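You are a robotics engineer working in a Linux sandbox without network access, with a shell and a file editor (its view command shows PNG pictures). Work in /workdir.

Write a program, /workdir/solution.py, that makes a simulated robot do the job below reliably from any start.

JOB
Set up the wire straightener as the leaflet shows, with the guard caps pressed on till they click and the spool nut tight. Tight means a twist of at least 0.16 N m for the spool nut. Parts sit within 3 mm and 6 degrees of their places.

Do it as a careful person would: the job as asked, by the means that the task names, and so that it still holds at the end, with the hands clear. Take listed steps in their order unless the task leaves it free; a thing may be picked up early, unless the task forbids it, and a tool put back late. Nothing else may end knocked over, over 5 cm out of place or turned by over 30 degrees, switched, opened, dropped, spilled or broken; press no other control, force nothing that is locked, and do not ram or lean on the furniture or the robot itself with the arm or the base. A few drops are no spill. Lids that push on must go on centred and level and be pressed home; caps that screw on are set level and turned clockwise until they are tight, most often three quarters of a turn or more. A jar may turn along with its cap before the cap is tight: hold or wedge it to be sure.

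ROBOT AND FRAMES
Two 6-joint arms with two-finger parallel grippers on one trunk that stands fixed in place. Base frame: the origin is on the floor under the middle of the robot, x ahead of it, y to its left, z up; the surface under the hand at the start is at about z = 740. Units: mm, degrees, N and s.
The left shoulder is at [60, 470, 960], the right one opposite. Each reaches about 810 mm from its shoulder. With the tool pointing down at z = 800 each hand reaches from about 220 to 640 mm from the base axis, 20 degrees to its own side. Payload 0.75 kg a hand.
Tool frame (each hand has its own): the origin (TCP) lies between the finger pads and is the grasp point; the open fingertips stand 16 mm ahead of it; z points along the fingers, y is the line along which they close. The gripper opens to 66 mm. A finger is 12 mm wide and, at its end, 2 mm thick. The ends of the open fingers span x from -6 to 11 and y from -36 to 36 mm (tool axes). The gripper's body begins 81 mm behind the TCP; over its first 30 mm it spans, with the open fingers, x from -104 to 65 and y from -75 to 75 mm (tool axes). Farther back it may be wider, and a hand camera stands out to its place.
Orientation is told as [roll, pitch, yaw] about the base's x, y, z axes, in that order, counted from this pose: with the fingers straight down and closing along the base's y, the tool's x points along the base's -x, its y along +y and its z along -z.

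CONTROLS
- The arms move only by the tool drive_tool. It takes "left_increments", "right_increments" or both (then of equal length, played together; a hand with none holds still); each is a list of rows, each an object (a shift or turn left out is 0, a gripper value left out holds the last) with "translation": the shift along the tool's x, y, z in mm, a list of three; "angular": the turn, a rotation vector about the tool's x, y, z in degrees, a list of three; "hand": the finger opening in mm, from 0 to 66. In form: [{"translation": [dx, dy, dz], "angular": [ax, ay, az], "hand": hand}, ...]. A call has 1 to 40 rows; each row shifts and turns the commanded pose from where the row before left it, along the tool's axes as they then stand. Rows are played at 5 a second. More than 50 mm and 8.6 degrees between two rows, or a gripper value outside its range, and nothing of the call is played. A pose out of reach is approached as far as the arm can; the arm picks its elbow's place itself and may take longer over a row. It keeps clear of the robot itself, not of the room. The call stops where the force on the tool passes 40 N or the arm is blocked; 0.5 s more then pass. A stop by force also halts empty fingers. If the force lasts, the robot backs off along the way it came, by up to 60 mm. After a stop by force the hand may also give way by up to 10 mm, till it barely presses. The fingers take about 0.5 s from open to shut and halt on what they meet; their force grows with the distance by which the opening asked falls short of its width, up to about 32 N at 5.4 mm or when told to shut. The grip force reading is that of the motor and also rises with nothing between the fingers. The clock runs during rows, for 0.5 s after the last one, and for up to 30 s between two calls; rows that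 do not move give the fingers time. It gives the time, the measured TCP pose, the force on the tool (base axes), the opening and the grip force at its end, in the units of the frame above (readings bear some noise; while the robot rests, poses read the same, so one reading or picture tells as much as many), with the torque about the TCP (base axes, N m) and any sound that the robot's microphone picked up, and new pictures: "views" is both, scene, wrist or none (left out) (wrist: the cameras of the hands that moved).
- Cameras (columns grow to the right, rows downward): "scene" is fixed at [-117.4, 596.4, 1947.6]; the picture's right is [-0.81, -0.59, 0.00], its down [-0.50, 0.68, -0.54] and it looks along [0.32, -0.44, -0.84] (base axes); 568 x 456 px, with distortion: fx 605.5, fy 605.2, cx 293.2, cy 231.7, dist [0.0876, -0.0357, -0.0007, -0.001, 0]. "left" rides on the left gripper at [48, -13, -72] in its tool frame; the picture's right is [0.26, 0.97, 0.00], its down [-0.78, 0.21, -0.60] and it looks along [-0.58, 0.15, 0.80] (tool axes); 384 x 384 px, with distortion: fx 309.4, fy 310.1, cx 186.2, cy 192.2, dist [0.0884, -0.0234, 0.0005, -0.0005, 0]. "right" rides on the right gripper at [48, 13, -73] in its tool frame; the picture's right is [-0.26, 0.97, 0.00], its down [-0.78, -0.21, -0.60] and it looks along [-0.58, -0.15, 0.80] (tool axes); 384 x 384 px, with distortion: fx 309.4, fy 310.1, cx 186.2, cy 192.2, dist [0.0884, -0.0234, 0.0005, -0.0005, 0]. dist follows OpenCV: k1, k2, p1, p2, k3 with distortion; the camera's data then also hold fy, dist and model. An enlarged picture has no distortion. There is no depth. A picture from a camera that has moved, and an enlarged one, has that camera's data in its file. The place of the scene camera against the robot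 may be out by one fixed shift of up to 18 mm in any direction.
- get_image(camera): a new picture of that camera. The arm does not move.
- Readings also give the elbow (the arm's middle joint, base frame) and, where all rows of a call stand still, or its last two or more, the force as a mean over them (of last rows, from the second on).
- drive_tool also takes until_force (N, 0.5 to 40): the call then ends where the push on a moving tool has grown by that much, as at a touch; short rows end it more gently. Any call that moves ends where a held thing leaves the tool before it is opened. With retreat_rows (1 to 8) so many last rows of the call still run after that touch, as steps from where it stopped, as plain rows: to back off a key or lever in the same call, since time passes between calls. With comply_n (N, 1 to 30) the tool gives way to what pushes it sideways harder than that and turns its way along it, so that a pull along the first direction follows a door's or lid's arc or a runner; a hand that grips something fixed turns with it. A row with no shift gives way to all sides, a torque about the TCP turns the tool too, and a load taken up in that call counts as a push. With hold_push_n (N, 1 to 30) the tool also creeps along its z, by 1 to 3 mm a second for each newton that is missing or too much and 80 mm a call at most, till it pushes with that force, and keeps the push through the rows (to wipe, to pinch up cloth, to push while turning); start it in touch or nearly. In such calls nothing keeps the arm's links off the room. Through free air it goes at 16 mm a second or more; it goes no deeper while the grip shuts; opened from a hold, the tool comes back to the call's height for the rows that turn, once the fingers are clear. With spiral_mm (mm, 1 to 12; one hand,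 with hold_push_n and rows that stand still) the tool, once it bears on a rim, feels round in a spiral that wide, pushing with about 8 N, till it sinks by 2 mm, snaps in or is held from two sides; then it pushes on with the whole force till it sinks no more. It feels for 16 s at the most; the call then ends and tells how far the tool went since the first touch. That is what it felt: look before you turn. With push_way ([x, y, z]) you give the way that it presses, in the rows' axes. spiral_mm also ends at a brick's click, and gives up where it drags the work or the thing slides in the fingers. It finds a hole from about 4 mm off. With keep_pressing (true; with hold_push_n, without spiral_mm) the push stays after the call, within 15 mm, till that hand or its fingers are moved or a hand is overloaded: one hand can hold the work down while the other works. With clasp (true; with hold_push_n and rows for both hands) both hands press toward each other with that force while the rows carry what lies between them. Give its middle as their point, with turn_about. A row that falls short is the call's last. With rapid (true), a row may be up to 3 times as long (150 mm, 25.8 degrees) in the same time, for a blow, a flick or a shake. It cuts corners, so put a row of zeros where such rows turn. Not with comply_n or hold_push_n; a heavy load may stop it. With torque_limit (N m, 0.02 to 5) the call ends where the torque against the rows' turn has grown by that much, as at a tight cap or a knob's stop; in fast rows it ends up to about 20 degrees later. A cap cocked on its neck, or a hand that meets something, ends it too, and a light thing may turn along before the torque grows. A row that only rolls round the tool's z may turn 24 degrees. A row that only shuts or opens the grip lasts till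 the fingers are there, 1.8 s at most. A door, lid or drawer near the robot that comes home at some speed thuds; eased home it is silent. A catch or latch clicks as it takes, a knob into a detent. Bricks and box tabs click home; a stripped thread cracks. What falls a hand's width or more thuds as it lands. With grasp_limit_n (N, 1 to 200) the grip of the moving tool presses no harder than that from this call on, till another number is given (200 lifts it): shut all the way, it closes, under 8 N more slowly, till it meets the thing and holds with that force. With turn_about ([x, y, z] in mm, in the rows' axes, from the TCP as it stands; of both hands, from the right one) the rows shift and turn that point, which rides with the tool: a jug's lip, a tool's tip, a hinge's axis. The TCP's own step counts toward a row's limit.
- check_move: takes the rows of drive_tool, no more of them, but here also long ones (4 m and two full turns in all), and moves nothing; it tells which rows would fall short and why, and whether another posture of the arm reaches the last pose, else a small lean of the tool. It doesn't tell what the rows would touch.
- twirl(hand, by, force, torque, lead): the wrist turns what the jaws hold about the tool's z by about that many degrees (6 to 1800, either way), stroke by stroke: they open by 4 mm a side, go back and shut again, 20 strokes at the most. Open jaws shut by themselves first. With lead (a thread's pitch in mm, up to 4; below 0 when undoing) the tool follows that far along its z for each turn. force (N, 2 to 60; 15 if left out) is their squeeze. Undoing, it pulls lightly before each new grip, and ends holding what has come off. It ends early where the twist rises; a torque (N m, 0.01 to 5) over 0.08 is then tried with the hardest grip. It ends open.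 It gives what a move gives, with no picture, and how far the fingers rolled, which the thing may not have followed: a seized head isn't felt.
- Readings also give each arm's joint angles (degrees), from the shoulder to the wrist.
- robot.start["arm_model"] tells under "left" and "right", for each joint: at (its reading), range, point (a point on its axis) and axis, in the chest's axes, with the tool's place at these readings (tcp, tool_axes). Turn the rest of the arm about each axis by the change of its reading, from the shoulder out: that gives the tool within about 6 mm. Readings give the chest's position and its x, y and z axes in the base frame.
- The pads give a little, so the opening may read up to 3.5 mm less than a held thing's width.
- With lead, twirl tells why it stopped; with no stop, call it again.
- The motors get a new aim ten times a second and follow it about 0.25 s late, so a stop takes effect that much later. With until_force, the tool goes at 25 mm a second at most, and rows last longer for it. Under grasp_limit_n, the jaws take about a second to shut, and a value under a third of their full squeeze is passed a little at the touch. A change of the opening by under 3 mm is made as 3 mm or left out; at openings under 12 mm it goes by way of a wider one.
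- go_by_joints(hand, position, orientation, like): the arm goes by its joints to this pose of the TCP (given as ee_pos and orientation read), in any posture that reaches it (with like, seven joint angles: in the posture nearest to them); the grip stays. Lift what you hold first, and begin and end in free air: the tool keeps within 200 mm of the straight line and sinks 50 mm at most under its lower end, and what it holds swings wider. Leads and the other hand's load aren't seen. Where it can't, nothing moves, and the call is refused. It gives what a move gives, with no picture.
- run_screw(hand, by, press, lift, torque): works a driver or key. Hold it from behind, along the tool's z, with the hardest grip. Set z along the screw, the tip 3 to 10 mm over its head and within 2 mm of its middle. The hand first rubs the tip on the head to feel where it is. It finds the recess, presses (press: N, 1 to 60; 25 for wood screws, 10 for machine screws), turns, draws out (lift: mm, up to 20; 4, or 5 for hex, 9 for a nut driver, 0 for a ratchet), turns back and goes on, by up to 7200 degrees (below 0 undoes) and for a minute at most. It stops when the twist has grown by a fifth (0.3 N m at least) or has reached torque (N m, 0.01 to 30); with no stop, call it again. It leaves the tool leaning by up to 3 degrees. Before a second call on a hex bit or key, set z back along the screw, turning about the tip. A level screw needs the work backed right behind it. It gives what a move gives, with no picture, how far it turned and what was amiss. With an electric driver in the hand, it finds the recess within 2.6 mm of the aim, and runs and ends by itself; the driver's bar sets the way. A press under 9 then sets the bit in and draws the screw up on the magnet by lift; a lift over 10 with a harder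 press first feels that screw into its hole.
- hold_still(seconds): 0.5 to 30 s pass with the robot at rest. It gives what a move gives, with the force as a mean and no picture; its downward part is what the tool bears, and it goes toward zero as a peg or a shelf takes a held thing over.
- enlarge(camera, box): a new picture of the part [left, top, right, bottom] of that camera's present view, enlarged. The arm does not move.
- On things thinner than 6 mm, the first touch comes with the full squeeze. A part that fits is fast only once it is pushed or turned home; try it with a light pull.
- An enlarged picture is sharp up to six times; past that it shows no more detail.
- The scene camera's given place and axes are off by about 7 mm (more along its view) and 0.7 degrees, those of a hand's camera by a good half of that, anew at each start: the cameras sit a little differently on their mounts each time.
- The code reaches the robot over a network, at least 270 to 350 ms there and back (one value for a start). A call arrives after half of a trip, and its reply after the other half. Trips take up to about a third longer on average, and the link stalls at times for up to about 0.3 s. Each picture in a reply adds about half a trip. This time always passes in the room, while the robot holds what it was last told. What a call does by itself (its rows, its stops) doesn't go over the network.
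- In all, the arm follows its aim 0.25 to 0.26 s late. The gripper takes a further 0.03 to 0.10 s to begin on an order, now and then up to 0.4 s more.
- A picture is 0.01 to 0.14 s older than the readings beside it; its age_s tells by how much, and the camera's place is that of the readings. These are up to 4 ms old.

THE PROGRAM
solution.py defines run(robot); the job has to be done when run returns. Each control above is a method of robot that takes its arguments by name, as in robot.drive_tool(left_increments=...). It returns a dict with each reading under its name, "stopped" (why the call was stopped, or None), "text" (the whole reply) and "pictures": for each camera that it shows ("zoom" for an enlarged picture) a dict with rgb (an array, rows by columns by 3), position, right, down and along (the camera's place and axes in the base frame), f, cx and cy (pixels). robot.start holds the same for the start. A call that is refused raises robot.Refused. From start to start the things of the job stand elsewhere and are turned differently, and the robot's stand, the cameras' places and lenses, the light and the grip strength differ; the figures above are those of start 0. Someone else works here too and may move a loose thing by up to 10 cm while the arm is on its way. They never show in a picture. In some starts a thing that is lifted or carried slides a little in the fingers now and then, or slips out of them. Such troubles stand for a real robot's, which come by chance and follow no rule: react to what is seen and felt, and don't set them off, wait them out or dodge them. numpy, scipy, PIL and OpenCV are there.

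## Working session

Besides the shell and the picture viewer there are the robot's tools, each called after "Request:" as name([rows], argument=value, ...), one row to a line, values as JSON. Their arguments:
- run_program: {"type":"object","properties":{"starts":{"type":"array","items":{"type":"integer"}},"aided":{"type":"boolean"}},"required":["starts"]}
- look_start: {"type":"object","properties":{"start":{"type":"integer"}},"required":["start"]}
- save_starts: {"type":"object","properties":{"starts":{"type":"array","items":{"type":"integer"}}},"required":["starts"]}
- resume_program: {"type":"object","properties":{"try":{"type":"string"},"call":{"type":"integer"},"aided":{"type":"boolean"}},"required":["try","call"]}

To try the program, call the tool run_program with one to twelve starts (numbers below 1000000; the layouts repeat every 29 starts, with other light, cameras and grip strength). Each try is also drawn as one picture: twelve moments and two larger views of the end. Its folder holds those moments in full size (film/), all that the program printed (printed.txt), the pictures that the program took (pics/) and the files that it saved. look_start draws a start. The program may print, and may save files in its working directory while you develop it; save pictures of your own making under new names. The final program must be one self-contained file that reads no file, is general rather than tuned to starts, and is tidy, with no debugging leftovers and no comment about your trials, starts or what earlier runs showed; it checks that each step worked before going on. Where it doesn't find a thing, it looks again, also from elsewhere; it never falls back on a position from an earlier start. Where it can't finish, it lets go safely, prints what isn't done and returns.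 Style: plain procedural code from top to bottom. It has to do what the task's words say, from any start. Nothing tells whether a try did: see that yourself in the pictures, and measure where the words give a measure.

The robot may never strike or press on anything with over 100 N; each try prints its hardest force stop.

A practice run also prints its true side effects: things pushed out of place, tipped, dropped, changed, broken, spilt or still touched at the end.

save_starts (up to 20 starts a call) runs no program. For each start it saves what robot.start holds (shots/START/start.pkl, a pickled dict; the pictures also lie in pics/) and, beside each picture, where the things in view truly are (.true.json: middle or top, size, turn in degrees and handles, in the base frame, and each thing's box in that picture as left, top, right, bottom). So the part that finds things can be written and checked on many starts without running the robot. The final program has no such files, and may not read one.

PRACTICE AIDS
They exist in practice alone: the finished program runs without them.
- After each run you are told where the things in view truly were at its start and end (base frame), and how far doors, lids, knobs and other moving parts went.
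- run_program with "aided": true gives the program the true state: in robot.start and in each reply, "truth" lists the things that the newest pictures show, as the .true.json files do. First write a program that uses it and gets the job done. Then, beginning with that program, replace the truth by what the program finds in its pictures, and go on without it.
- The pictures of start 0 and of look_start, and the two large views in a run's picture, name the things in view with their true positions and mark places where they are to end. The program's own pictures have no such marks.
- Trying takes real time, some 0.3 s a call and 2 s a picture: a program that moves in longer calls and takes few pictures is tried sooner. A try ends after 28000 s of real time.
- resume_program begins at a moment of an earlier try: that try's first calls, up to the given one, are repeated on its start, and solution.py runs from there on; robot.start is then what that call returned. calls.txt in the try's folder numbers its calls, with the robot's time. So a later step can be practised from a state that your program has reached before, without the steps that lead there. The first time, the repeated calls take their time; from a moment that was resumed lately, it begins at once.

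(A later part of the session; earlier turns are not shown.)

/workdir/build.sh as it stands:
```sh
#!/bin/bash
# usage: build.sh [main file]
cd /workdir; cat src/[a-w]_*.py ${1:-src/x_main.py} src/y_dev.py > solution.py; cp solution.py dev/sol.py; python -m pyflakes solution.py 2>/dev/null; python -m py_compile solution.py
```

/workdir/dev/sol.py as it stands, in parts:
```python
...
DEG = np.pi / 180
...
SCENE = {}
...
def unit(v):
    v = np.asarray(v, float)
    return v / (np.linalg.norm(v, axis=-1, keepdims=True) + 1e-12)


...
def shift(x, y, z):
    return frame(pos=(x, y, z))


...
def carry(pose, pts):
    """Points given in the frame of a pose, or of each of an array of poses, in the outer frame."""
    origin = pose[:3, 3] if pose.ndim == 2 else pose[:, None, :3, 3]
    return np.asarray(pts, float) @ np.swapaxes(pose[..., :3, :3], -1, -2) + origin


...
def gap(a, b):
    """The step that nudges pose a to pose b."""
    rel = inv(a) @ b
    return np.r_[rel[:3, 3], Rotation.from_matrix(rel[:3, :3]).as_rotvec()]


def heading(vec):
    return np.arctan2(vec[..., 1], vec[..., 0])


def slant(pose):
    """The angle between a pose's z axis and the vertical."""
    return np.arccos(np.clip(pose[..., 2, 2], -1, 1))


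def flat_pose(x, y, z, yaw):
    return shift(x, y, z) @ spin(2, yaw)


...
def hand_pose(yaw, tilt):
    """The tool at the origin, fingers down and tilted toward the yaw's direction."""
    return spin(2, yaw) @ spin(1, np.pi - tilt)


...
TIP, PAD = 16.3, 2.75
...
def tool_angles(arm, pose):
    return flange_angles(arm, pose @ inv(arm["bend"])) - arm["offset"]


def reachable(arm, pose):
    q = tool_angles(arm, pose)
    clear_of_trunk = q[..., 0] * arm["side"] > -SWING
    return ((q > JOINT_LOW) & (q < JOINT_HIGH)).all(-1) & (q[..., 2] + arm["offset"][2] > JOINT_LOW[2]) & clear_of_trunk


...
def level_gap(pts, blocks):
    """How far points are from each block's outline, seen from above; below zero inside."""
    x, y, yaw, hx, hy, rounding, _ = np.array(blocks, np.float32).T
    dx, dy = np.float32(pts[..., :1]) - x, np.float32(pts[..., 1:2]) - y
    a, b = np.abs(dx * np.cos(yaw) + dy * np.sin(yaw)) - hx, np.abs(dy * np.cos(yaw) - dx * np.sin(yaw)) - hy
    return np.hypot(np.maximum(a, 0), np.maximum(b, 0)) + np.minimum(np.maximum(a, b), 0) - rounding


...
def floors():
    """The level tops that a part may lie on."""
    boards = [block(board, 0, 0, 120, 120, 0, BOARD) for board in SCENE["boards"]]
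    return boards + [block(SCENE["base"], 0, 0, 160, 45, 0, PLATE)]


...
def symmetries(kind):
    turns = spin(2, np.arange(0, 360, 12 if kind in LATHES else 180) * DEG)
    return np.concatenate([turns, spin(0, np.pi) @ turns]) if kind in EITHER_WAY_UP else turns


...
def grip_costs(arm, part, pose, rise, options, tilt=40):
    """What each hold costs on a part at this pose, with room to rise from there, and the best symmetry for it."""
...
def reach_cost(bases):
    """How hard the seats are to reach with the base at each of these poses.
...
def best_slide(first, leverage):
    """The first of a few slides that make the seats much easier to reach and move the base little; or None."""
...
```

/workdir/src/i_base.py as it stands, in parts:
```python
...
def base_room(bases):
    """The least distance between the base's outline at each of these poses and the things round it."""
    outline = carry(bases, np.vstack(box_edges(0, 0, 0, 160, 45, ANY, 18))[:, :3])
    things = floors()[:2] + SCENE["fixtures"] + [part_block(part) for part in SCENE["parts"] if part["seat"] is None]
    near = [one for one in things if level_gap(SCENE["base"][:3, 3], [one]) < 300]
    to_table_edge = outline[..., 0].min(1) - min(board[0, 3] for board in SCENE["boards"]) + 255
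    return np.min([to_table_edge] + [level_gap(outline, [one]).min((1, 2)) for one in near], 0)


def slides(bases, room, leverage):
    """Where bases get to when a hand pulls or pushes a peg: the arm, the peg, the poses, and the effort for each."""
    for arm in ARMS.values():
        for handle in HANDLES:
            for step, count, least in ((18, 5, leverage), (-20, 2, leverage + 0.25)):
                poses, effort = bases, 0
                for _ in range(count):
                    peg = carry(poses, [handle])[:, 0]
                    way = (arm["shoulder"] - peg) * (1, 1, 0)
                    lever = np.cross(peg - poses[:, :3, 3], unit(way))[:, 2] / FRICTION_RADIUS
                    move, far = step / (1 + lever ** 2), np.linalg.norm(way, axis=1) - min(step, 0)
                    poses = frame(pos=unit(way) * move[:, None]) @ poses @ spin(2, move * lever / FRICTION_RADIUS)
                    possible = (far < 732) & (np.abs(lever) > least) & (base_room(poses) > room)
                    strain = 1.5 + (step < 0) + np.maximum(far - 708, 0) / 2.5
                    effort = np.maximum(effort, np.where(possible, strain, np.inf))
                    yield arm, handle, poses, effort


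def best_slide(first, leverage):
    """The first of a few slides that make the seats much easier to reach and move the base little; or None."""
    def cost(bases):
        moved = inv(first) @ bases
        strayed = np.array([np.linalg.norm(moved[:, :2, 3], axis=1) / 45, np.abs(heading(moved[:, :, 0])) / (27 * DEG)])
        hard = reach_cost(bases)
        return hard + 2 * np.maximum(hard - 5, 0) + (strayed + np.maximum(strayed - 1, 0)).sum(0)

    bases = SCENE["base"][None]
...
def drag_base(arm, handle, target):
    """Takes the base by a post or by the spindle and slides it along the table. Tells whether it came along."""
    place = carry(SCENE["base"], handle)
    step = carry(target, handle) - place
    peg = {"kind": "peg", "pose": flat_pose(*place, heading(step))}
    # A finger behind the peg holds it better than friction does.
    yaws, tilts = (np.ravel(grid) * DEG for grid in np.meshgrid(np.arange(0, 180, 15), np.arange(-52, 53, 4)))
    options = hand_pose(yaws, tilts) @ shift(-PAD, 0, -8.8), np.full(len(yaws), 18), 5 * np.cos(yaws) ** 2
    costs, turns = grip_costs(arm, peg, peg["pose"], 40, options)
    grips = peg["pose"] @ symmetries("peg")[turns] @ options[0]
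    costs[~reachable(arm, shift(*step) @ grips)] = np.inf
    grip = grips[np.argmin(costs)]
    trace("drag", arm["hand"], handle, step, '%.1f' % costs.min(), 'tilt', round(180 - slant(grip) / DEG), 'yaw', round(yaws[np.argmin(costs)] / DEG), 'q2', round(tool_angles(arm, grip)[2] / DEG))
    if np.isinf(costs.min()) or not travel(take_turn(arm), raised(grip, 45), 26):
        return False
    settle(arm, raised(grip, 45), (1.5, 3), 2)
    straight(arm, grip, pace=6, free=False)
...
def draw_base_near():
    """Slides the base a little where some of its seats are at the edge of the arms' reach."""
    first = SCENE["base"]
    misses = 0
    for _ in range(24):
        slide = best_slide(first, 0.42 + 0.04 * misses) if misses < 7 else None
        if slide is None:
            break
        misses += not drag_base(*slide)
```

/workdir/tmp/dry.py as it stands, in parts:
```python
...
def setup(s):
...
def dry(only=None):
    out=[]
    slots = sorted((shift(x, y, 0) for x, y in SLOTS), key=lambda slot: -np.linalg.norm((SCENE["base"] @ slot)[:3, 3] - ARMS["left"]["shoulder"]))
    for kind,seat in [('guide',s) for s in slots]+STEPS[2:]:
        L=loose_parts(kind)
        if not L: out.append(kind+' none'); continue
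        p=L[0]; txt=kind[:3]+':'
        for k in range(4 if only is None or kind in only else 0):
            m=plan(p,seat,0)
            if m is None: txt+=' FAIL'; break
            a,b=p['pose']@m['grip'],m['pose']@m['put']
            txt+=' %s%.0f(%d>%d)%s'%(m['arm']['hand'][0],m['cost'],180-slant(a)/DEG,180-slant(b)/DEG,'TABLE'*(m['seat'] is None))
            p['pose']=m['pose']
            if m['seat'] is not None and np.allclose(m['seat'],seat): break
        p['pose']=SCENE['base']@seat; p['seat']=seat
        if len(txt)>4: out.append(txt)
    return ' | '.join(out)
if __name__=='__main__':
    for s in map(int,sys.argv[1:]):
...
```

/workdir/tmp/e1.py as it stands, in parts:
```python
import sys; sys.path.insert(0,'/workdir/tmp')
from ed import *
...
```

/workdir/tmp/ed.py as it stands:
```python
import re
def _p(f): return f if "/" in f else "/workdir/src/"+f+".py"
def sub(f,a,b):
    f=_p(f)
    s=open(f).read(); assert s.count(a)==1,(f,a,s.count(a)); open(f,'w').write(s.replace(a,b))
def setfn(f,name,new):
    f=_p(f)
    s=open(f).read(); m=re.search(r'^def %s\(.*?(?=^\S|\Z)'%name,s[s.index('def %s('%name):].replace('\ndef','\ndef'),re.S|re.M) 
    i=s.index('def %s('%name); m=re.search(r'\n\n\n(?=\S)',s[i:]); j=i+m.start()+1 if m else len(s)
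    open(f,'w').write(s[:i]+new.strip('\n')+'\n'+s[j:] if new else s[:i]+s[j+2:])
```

```bash
cd /workdir && cat > tmp/t62.py <<'EOF'
import sys; sys.path.insert(0,'/workdir/tmp')
from dry import *
import io, re, inspect
from multiprocessing import Pool
src=inspect.getsource(sol.slides); src2=inspect.getsource(sol.base_room)
def one(a):
    s,lim,edge=a
    buf=io.StringIO(); sol._tf=buf
    exec(src.replace('732',str(lim)).replace('708',str(min(708,lim-12))),sol.__dict__)
    exec(src2.replace('255',str(edge)),sol.__dict__)
    setup(s); first=SCENE['base']; t=time.time(); n=0; c0=reach_cost(first[None])[0]; out=''
    for k in range(24):
        m=sol.best_slide(first,.42)
        if m is None: break
        p0,p1=carry(SCENE['base'],m[1]),carry(m[2],m[1]); d=[np.linalg.norm((p-m[0]['shoulder'])[:2]) for p in (p0,p1)]
        n+=1; SCENE['base']=m[2]; out+='\n    %s %d far %.0f>%.0f %s xmin %.0f'%(m[0]['hand'],m[1][0],*d,np.round(gap(first,SCENE['base'])/np.r_[1,1,1,DEG,DEG,DEG])[[0,1,5]],carry(m[2],[(x,y,0) for x in (160,-160) for y in (45,-45)])[:,0].min()-SCENE['boards'][0][0,3]+250)
    return '%2d lim %d edge %d cost %.1f>%.1f drags %d '%(s,lim,edge,c0,reach_cost(SCENE['base'][None])[0],n)+out
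if __name__=='__main__':
    with Pool(2) as P:
        for r in P.imap(one,[(17,l,e) for l in (732,710,700) for e in (255,275,295,315)][:]): print(r,flush=True) if 'edge 255' not in r or 'lim 732' in r else 0
EOF
./py tmp/t62.py
```

```text
17 lim 732 edge 255 cost 92.9>0.6 drags 4 
    right -125 far 561>525 [-21. -16.   7.] xmin 27
    left 76 far 728>692 [-38.   5.  14.] xmin 9
    left -125 far 649>689 [-31. -14.  23.] xmin 26
    left 76 far 699>609 [-71.  38.  42.] xmin 2
17 lim 732 edge 275 cost 92.9>4.5 drags 2 
    right -125 far 561>490 [-46. -34.  13.] xmin 8
    left 76 far 720>648 [-76.   9.  28.] xmin -18
17 lim 732 edge 295 cost 92.9>1.7 drags 3 
    left -125 far 639>621 [-4.  9. -4.] xmin 41
    right -125 far 569>480 [-58. -33.  13.] xmin -4
    left 76 far 712>622 [-95.  21.  32.] xmin -35
17 lim 732 edge 315 cost 92.9>1.2 drags 3 
    left -125 far 639>568 [-18.  38. -16.] xmin 23
    right -125 far 599>510 [-59.  -0.   4.] xmin -13
    left 76 far 697>607 [-99.  54.  22.] xmin -55
17 lim 710 edge 275 cost 92.9>1.7 drags 6 
    left -125 far 639>550 [-23.  48. -20.] xmin 14
    right -125 far 610>539 [-53.  19.  -4.] xmin -9
    left -125 far 593>633 [-45.  -1.   5.] xmin 1
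    left 76 far 704>686 [-53.  10.   9.] xmin -9
    left -125 far 628>668 [-46.  -9.  18.] xmin 5
    left 76 far 694>621 [-78.  33.  33.] xmin -18
17 lim 710 edge 295 cost 92.9>2.8 drags 4 
    left -125 far 639>550 [-23.  48. -20.] xmin 14
    right -125 far 610>521 [-61.  11.  -0.] xmin -17
    left -125 far 606>646 [-54.  -9.   9.] xmin -6
    left 76 far 700>628 [-85.  34.  24.] xmin -37
17 lim 710 edge 315 cost 92.9>1.2 drags 3 
    left -125 far 639>568 [-18.  38. -16.] xmin 23
    right -125 far 599>510 [-59.  -0.   4.] xmin -13
    left 76 far 697>607 [-99.  54.  22.] xmin -55
17 lim 700 edge 275 cost 92.9>0.5 drags 8 
    left -125 far 639>550 [-23.  48. -20.] xmin 14
    right -125 far 610>539 [-53.  19.  -4.] xmin -9
    left -125 far 593>613 [-49.   9.   1.] xmin -4
    left 76 far 699>681 [-57.  20.   4.] xmin -15
    left -125 far 607>647 [-50.   1.  13.] xmin -3
    left 76 far 689>671 [-58.  11.  17.] xmin -11
    left -125 far 642>682 [-51.  -8.  26.] xmin 7
    left 76 far 678>606 [-83.  35.  41.] xmin -11
17 lim 700 edge 295 cost 92.9>2.7 drags 5 
    left -125 far 639>550 [-23.  48. -20.] xmin 14
    right -125 far 610>521 [-61.  11.  -0.] xmin -17
    left 76 far 691>673 [-69.  22.   3.] xmin -28
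    left -125 far 599>640 [-63.   3.  13.] xmin -16
    left 76 far 681>627 [-86.  35.  24.] xmin -37
17 lim 700 edge 315 cost 92.9>2.5 drags 3 
    left -125 far 639>550 [-23.  48. -20.] xmin 14
    right -125 far 610>521 [-61.  11.  -0.] xmin -17
    left 76 far 691>619 [-93.  55.  14.] xmin -55
```

```bash
cd /workdir && cat > tmp/t63.py <<'EOF'
import sys; sys.path.insert(0,'/workdir/tmp')
from dry import *
import io, re, inspect
from multiprocessing import Pool
def one(s):
    buf=io.StringIO(); sol._tf=buf
    setup(s); first=SCENE['base']; t=time.time(); n=0; c0=reach_cost(first[None])[0]; out=''
    for k in range(24):
        m=sol.best_slide(first,.42)
        if m is None: break
        p0,p1=carry(SCENE['base'],m[1]),carry(m[2],m[1]); d=[np.linalg.norm((p-m[0]['shoulder'])[:2]) for p in (p0,p1)]
        lever=np.cross(p0-SCENE['base'][:3,3],unit((m[0]['shoulder']-p0)*(1,1,0)))[2]/125
        n+=1; SCENE['base']=m[2]; out+='\n    %s %d far %.0f>%.0f lever %.2f %s xmin %.0f'%(m[0]['hand'],m[1][0],*d,lever,np.round(gap(first,SCENE['base'])/np.r_[1,1,1,DEG,DEG,DEG])[[0,1,5]],carry(m[2],[(x,y,0) for x in (160,-160) for y in (45,-45)])[:,0].min()-SCENE['boards'][0][0,3]+250)
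    return '%2d cost %.1f>%.1f drags %d  %.0f s'%(s,c0,reach_cost(SCENE['base'][None])[0],n,time.time()-t)+out if n or c0>3 else ''
if __name__=='__main__':
    with Pool(2) as P:
        for r in P.imap(one,list(map(int,sys.argv[1:])) or range(29)): r and print(r,flush=True)
EOF
./py tmp/t63.py
```

```text
 3 cost 71.9>1.3 drags 2  4 s
    right 104 far 706>652 lever -0.84 [ -6. -31. -12.] xmin 78
    right 76 far 681>609 lever -0.61 [-14. -83. -27.] xmin 67
 4 cost 34.9>1.3 drags 4  6 s
    right -125 far 701>611 lever 0.97 [ 12. -44.  21.] xmin 49
    right -125 far 611>557 lever 1.00 [ 19. -70.  33.] xmin 26
    left -125 far 608>573 lever -0.58 [ -8. -69.  26.] xmin 13
    right 76 far 650>632 lever -0.51 [ -8. -84.  23.] xmin 3
 5 cost 6.9>0.8 drags 1  0 s
    right -125 far 658>604 lever -0.92 [ 11.  26. -12.] xmin 111
 6 cost 6.2>1.8 drags 1  1 s
    left 104 far 684>647 lever -0.78 [-12. -19.  -8.] xmin 27
 7 cost 5.1>5.1 drags 0  1 s
 9 cost 17.7>0.4 drags 1  0 s
    right 104 far 648>594 lever -0.66 [-27. -24. -12.] xmin 19
12 cost 4.8>1.4 drags 1  0 s
    left -125 far 698>680 lever -0.73 [ 8.  9. -4.] xmin 121
13 cost 5.0>5.0 drags 0  1 s
14 cost 4.8>4.8 drags 0  0 s
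17 cost 92.9>0.6 drags 4  8 s
    right -125 far 561>525 lever 0.61 [-21. -16.   7.] xmin 27
    left 76 far 728>692 lever 0.57 [-38.   5.  14.] xmin 9
    left -125 far 649>689 lever -0.99 [-31. -14.  23.] xmin 26
    left 76 far 699>609 lever 0.61 [-71.  38.  42.] xmin 2
20 cost 3.2>3.2 drags 0  0 s
25 cost 9.2>0.8 drags 1  0 s
    left -125 far 682>627 lever 0.74 [ 23. -25.  12.] xmin 40
27 cost 9.7>1.0 drags 1  0 s
    left -125 far 682>628 lever 0.80 [ 19. -25.  12.] xmin 44
```

```bash
cd /workdir && cp -r src tmp/src_034 && cat > tmp/e1.py <<'EOF'
import sys; sys.path.insert(0,'/workdir/tmp')
from ed import *
f='/workdir/src/i_base.py'
sub(f,'''    to_table_edge = outline[..., 0].min(1) - min(board[0, 3] for board in SCENE["boards"]) + 255
    return np.min([to_table_edge] + [level_gap(outline, [one]).min((1, 2)) for one in near], 0)
''','''    return np.min([level_gap(outline, [one]).min((1, 2)) for one in floors()[:2] + near], 0)


def overhang(bases):
    """How far a corner of the base stands out over the table's front edge at each of these poses."""
    corners = carry(bases, [(x, y, 0) for x in (-160, 160) for y in (-45, 45)])
    return np.maximum(0, min(board[0, 3] for board in SCENE["boards"]) - 250 - corners[..., 0].min(1))
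''')
sub(f,'''    things = floors()[:2] + SCENE["fixtures"] + [part''','''    things = SCENE["fixtures"] + [part''')
sub(f,'def slides(bases, room, leverage):','def slides(bases, room, reach, leverage):')
sub(f,'''                    possible = (far < 732) & (np.abs(lever) > least) & (base_room(poses) > room)
                    strain = 1.5 + (step < 0) + np.maximum(far - 708, 0) / 2.5
''','''                    possible = (far < reach) & (np.abs(lever) > least)
                    possible &= (base_room(poses) > room) & (overhang(poses) < 50)
                    strain = 1.5 + (step < 0) + np.maximum(far - 640 - 80 * np.abs(lever), 0) / 4
''')
sub(f,'def best_slide(first, leverage):','def best_slide(first, reach, leverage):')
sub(f,'slides(bases, room, leverage):\n            fine','slides(bases, room, reach, leverage):\n            fine')
sub(f,'''        return hard + 2 * np.maximum(hard - 5, 0) + (strayed + np.maximum(strayed - 1, 0)).sum(0)''','''        return hard + 2 * np.maximum(hard - 5, 0) + (strayed + np.maximum(strayed - 1, 0)).sum(0) + overhang(bases) / 5''')
sub(f,'best_slide(first, 0.42 + 0.04 * misses)','best_slide(first, 716 - 4 * misses, 0.42 + 0.02 * misses)')
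EOF
./py tmp/e1.py && ./build.sh && sed -i 's/best_slide(first,.42)/best_slide(first,716,.42)/' tmp/t63.py && ./py tmp/t63.py
```

```text
 3 cost 71.9>1.3 drags 2  5 s
    right 104 far 706>652 lever -0.84 [ -6. -31. -12.] xmin 78
    right 76 far 681>609 lever -0.61 [-14. -83. -27.] xmin 67
 4 cost 34.9>2.7 drags 3  6 s
    right -125 far 701>611 lever 0.97 [ 12. -44.  21.] xmin 49
    right -125 far 611>539 lever 1.00 [ 22. -80.  37.] xmin 19
    left -125 far 617>564 lever -0.66 [-18. -77.  26.] xmin 0
 5 cost 6.9>0.8 drags 1  0 s
    right -125 far 658>604 lever -0.92 [ 11.  26. -12.] xmin 111
 6 cost 6.2>1.8 drags 1  1 s
    left 104 far 684>647 lever -0.78 [-12. -19.  -8.] xmin 27
 7 cost 5.1>5.1 drags 0  1 s
 9 cost 17.7>0.4 drags 1  0 s
    right 104 far 648>594 lever -0.66 [-27. -24. -12.] xmin 19
12 cost 4.8>1.4 drags 1  0 s
    left -125 far 698>680 lever -0.73 [ 8.  9. -4.] xmin 121
13 cost 5.0>5.0 drags 0  1 s
14 cost 4.8>4.8 drags 0  1 s
17 cost 92.9>0.0 drags 5  23 s
    left -125 far 639>550 lever -0.91 [-23.  48. -20.] xmin 14
    left -125 far 550>497 lever -0.68 [-41.  83. -31.] xmin -11
    right 104 far 704>614 lever -0.80 [-88.  56. -51.] xmin -37
    right 104 far 614>560 lever -0.84 [-115.   40.  -64.] xmin -42
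    right -125 far 635>675 lever 0.91 [-101.   58.  -73.] xmin -14
20 cost 3.2>3.2 drags 0  0 s
25 cost 9.2>0.8 drags 1  1 s
    left -125 far 682>627 lever 0.74 [ 23. -25.  12.] xmin 40
27 cost 9.7>1.0 drags 1  1 s
    left -125 far 682>628 lever 0.80 [ 19. -25.  12.] xmin 44
```

```bash
cd /workdir && cat > tmp/t64.py <<'EOF'
import sys; sys.path.insert(0,'/workdir/tmp')
from dry import *
import io, re, inspect
from multiprocessing import Pool
def grip(arm,handle,target,tilt):
    place = carry(SCENE["base"], handle)
    step = carry(target, handle) - place
    peg = {"kind": "peg", "pose": flat_pose(*place, heading(step))}
    yaws, tilts = (np.ravel(grid) * DEG for grid in np.meshgrid(np.arange(0, 180, 15), np.arange(-52, 53, 4)))
    options = hand_pose(yaws, tilts) @ shift(-PAD, 0, -8.8), np.full(len(yaws), 18), 5 * np.cos(yaws) ** 2
    costs, turns = grip_costs(arm, peg, peg["pose"], 40, options, tilt)
    grips = peg["pose"] @ symmetries("peg")[turns] @ options[0]
    costs[~reachable(arm, shift(*step) @ grips)] = np.inf
    g = grips[np.argmin(costs)]
    return '| %.1f tilt %d yaw %d q2 %d '%(costs.min(),180-slant(g)/DEG,round(yaws[np.argmin(costs)]/DEG),tool_angles(arm,g)[2]/DEG)
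def one(s):
    buf=io.StringIO(); sol._tf=buf
    setup(s); first=SCENE['base']; t=time.time(); n=0; c0=reach_cost(first[None])[0]; out=''
    for k in range(24):
        m=sol.best_slide(first,716,.42)
        if m is None: break
        p0,p1=carry(SCENE['base'],m[1]),carry(m[2],m[1]); d=[np.linalg.norm((p-m[0]['shoulder'])[:2]) for p in (p0,p1)]
        out+='\n    %s %d far %.0f>%.0f '%(m[0]['hand'],m[1][0],*d)+''.join(grip(*m,t) for t in (40,60,90))
        n+=1; SCENE['base']=m[2]
    return '%2d cost %.1f>%.1f drags %d  %.0f s'%(s,c0,reach_cost(SCENE['base'][None])[0],n,time.time()-t)+out if n or c0>3 else ''
if __name__=='__main__':
    with Pool(2) as P:
        for r in P.imap(one,list(map(int,sys.argv[1:])) or range(29)): r and print(r,flush=True)
EOF
./py tmp/t64.py 3 4 5 6 9 12 17 25 27
```

```text
 3 cost 71.9>1.3 drags 2  3 s
    right 104 far 706>652 | 6.4 tilt 44 yaw 15 q2 52 | 5.6 tilt 48 yaw 15 q2 56 | 5.3 tilt 48 yaw 15 q2 56 
    right 76 far 681>609 | 7.4 tilt 36 yaw 30 q2 45 | 6.9 tilt 36 yaw 30 q2 45 | 6.6 tilt 44 yaw 30 q2 55 
 4 cost 34.9>2.7 drags 3  5 s
    right -125 far 701>611 | 6.1 tilt 44 yaw 15 q2 54 | 5.4 tilt 44 yaw 15 q2 54 | 5.0 tilt 48 yaw 15 q2 59 
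    right -125 far 611>539 | 3.8 tilt 20 yaw 135 q2 56 | 3.6 tilt 28 yaw 120 q2 56 | 3.4 tilt 32 yaw 120 q2 59 
    left -125 far 617>564 | 3.4 tilt 24 yaw 60 q2 57 | 3.2 tilt 24 yaw 60 q2 57 | 3.1 tilt 28 yaw 60 q2 61 
 5 cost 6.9>0.8 drags 1  0 s
    right -125 far 658>604 | 4.9 tilt 32 yaw 150 q2 56 | 4.5 tilt 36 yaw 150 q2 61 | 4.3 tilt 36 yaw 150 q2 61 
 6 cost 6.2>1.8 drags 1  0 s
    left 104 far 684>647 | 5.4 tilt 40 yaw 165 q2 59 | 4.8 tilt 40 yaw 165 q2 59 | 4.6 tilt 40 yaw 165 q2 59 
 9 cost 17.7>0.4 drags 1  0 s
    right 104 far 648>594 | 4.5 tilt 32 yaw 135 q2 55 | 4.1 tilt 32 yaw 135 q2 55 | 4.0 tilt 32 yaw 135 q2 55 
12 cost 4.8>1.4 drags 1  0 s
    left -125 far 698>680 | 5.7 tilt 44 yaw 165 q2 57 | 5.0 tilt 44 yaw 165 q2 57 | 4.7 tilt 44 yaw 165 q2 57 
17 cost 92.9>0.0 drags 5  16 s
    left -125 far 639>550 | 4.2 tilt 28 yaw 45 q2 56 | 3.8 tilt 32 yaw 45 q2 61 | 3.6 tilt 40 yaw 60 q2 59 
    left -125 far 550>497 | 1.9 tilt 4 yaw 90 q2 62 | 1.9 tilt 4 yaw 90 q2 62 | 1.9 tilt 4 yaw 90 q2 62 
    right 104 far 704>614 | 6.7 tilt 40 yaw 165 q2 47 | 6.0 tilt 48 yaw 15 q2 55 | 5.6 tilt 48 yaw 15 q2 55 
    right 104 far 614>560 | 3.9 tilt 24 yaw 45 q2 58 | 3.7 tilt 24 yaw 45 q2 58 | 3.6 tilt 24 yaw 45 q2 58 
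    right -125 far 635>675 | 4.4 tilt 28 yaw 30 q2 63 | 4.1 tilt 36 yaw 45 q2 66 | 3.9 tilt 36 yaw 45 q2 66 
25 cost 9.2>0.8 drags 1  1 s
    left -125 far 682>627 | 5.1 tilt 40 yaw 30 q2 58 | 4.6 tilt 40 yaw 30 q2 58 | 4.3 tilt 40 yaw 30 q2 58 
27 cost 9.7>1.0 drags 1  1 s
    left -125 far 682>628 | 5.2 tilt 40 yaw 30 q2 57 | 4.7 tilt 40 yaw 30 q2 57 | 4.4 tilt 40 yaw 30 q2 57 
```

```bash
cd /workdir && cat > tmp/e1.py <<'EOF'
import sys; sys.path.insert(0,'/workdir/tmp')
from ed import *
f='/workdir/src/i_base.py'
sub(f,'grip_costs(arm, peg, peg["pose"], 40, options)','grip_costs(arm, peg, peg["pose"], 40, options, 90)')
EOF
./py tmp/e1.py && ./build.sh && sed -n 1,75p src/i_base.py | tail -52
```

```text
              for place in SLOTS + POSTS + [SPINDLE]]
    beyond += [(span - 535) / 19 for span in slots.min(1)]
    beyond += [np.minimum((slots.max(0).min(0) - np.maximum(535, slots.min(1).max(0))) / 19, 2.2)]
    beyond += [(spans((32, 0, 45) - HAND * guard)[1] - 560) / 19]
    return (np.maximum(beyond, 0) ** 2).sum(0)


def base_room(bases):
    """The least distance between the base's outline at each of these poses and the things round it."""
    outline = carry(bases, np.vstack(box_edges(0, 0, 0, 160, 45, ANY, 18))[:, :3])
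    things = SCENE["fixtures"] + [part_block(part) for part in SCENE["parts"] if part["seat"] is None]
    near = [one for one in things if level_gap(SCENE["base"][:3, 3], [one]) < 300]
    return np.min([level_gap(outline, [one]).min((1, 2)) for one in floors()[:2] + near], 0)


def overhang(bases):
    """How far a corner of the base stands out over the table's front edge at each of these poses."""
    corners = carry(bases, [(x, y, 0) for x in (-160, 160) for y in (-45, 45)])
    return np.maximum(0, min(board[0, 3] for board in SCENE["boards"]) - 250 - corners[..., 0].min(1))


def slides(bases, room, reach, leverage):
    """Where bases get to when a hand pulls or pushes a peg: the arm, the peg, the poses, and the effort for each."""
    for arm in ARMS.values():
        for handle in HANDLES:
            for step, count, least in ((18, 5, leverage), (-20, 2, leverage + 0.25)):
                poses, effort = bases, 0
                for _ in range(count):
                    peg = carry(poses, [handle])[:, 0]
                    way = (arm["shoulder"] - peg) * (1, 1, 0)
                    lever = np.cross(peg - poses[:, :3, 3], unit(way))[:, 2] / FRICTION_RADIUS
                    move, far = step / (1 + lever ** 2), np.linalg.norm(way, axis=1) - min(step, 0)
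                    poses = frame(pos=unit(way) * move[:, None]) @ poses @ spin(2, move * lever / FRICTION_RADIUS)
                    possible = (far < reach) & (np.abs(lever) > least)
                    possible &= (base_room(poses) > room) & (overhang(poses) < 50)
                    strain = 1.5 + (step < 0) + np.maximum(far - 640 - 80 * np.abs(lever), 0) / 4
                    effort = np.maximum(effort, np.where(possible, strain, np.inf))
                    yield arm, handle, poses, effort


def best_slide(first, reach, leverage):
    """The first of a few slides that make the seats much easier to reach and move the base little; or None."""
    def cost(bases):
        moved = inv(first) @ bases
        strayed = np.array([np.linalg.norm(moved[:, :2, 3], axis=1) / 45, np.abs(heading(moved[:, :, 0])) / (27 * DEG)])
        hard = reach_cost(bases)
        return hard + 2 * np.maximum(hard - 5, 0) + (strayed + np.maximum(strayed - 1, 0)).sum(0) + overhang(bases) / 5

    bases = SCENE["base"][None]
    room = min(12, base_room(first[None])[0] - 1, max(4, base_room(bases)[0] - 1))
    best, least, routes = None, cost(bases)[0], [(None, 1.0)]
    trace("cost", least, end=" ")
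```

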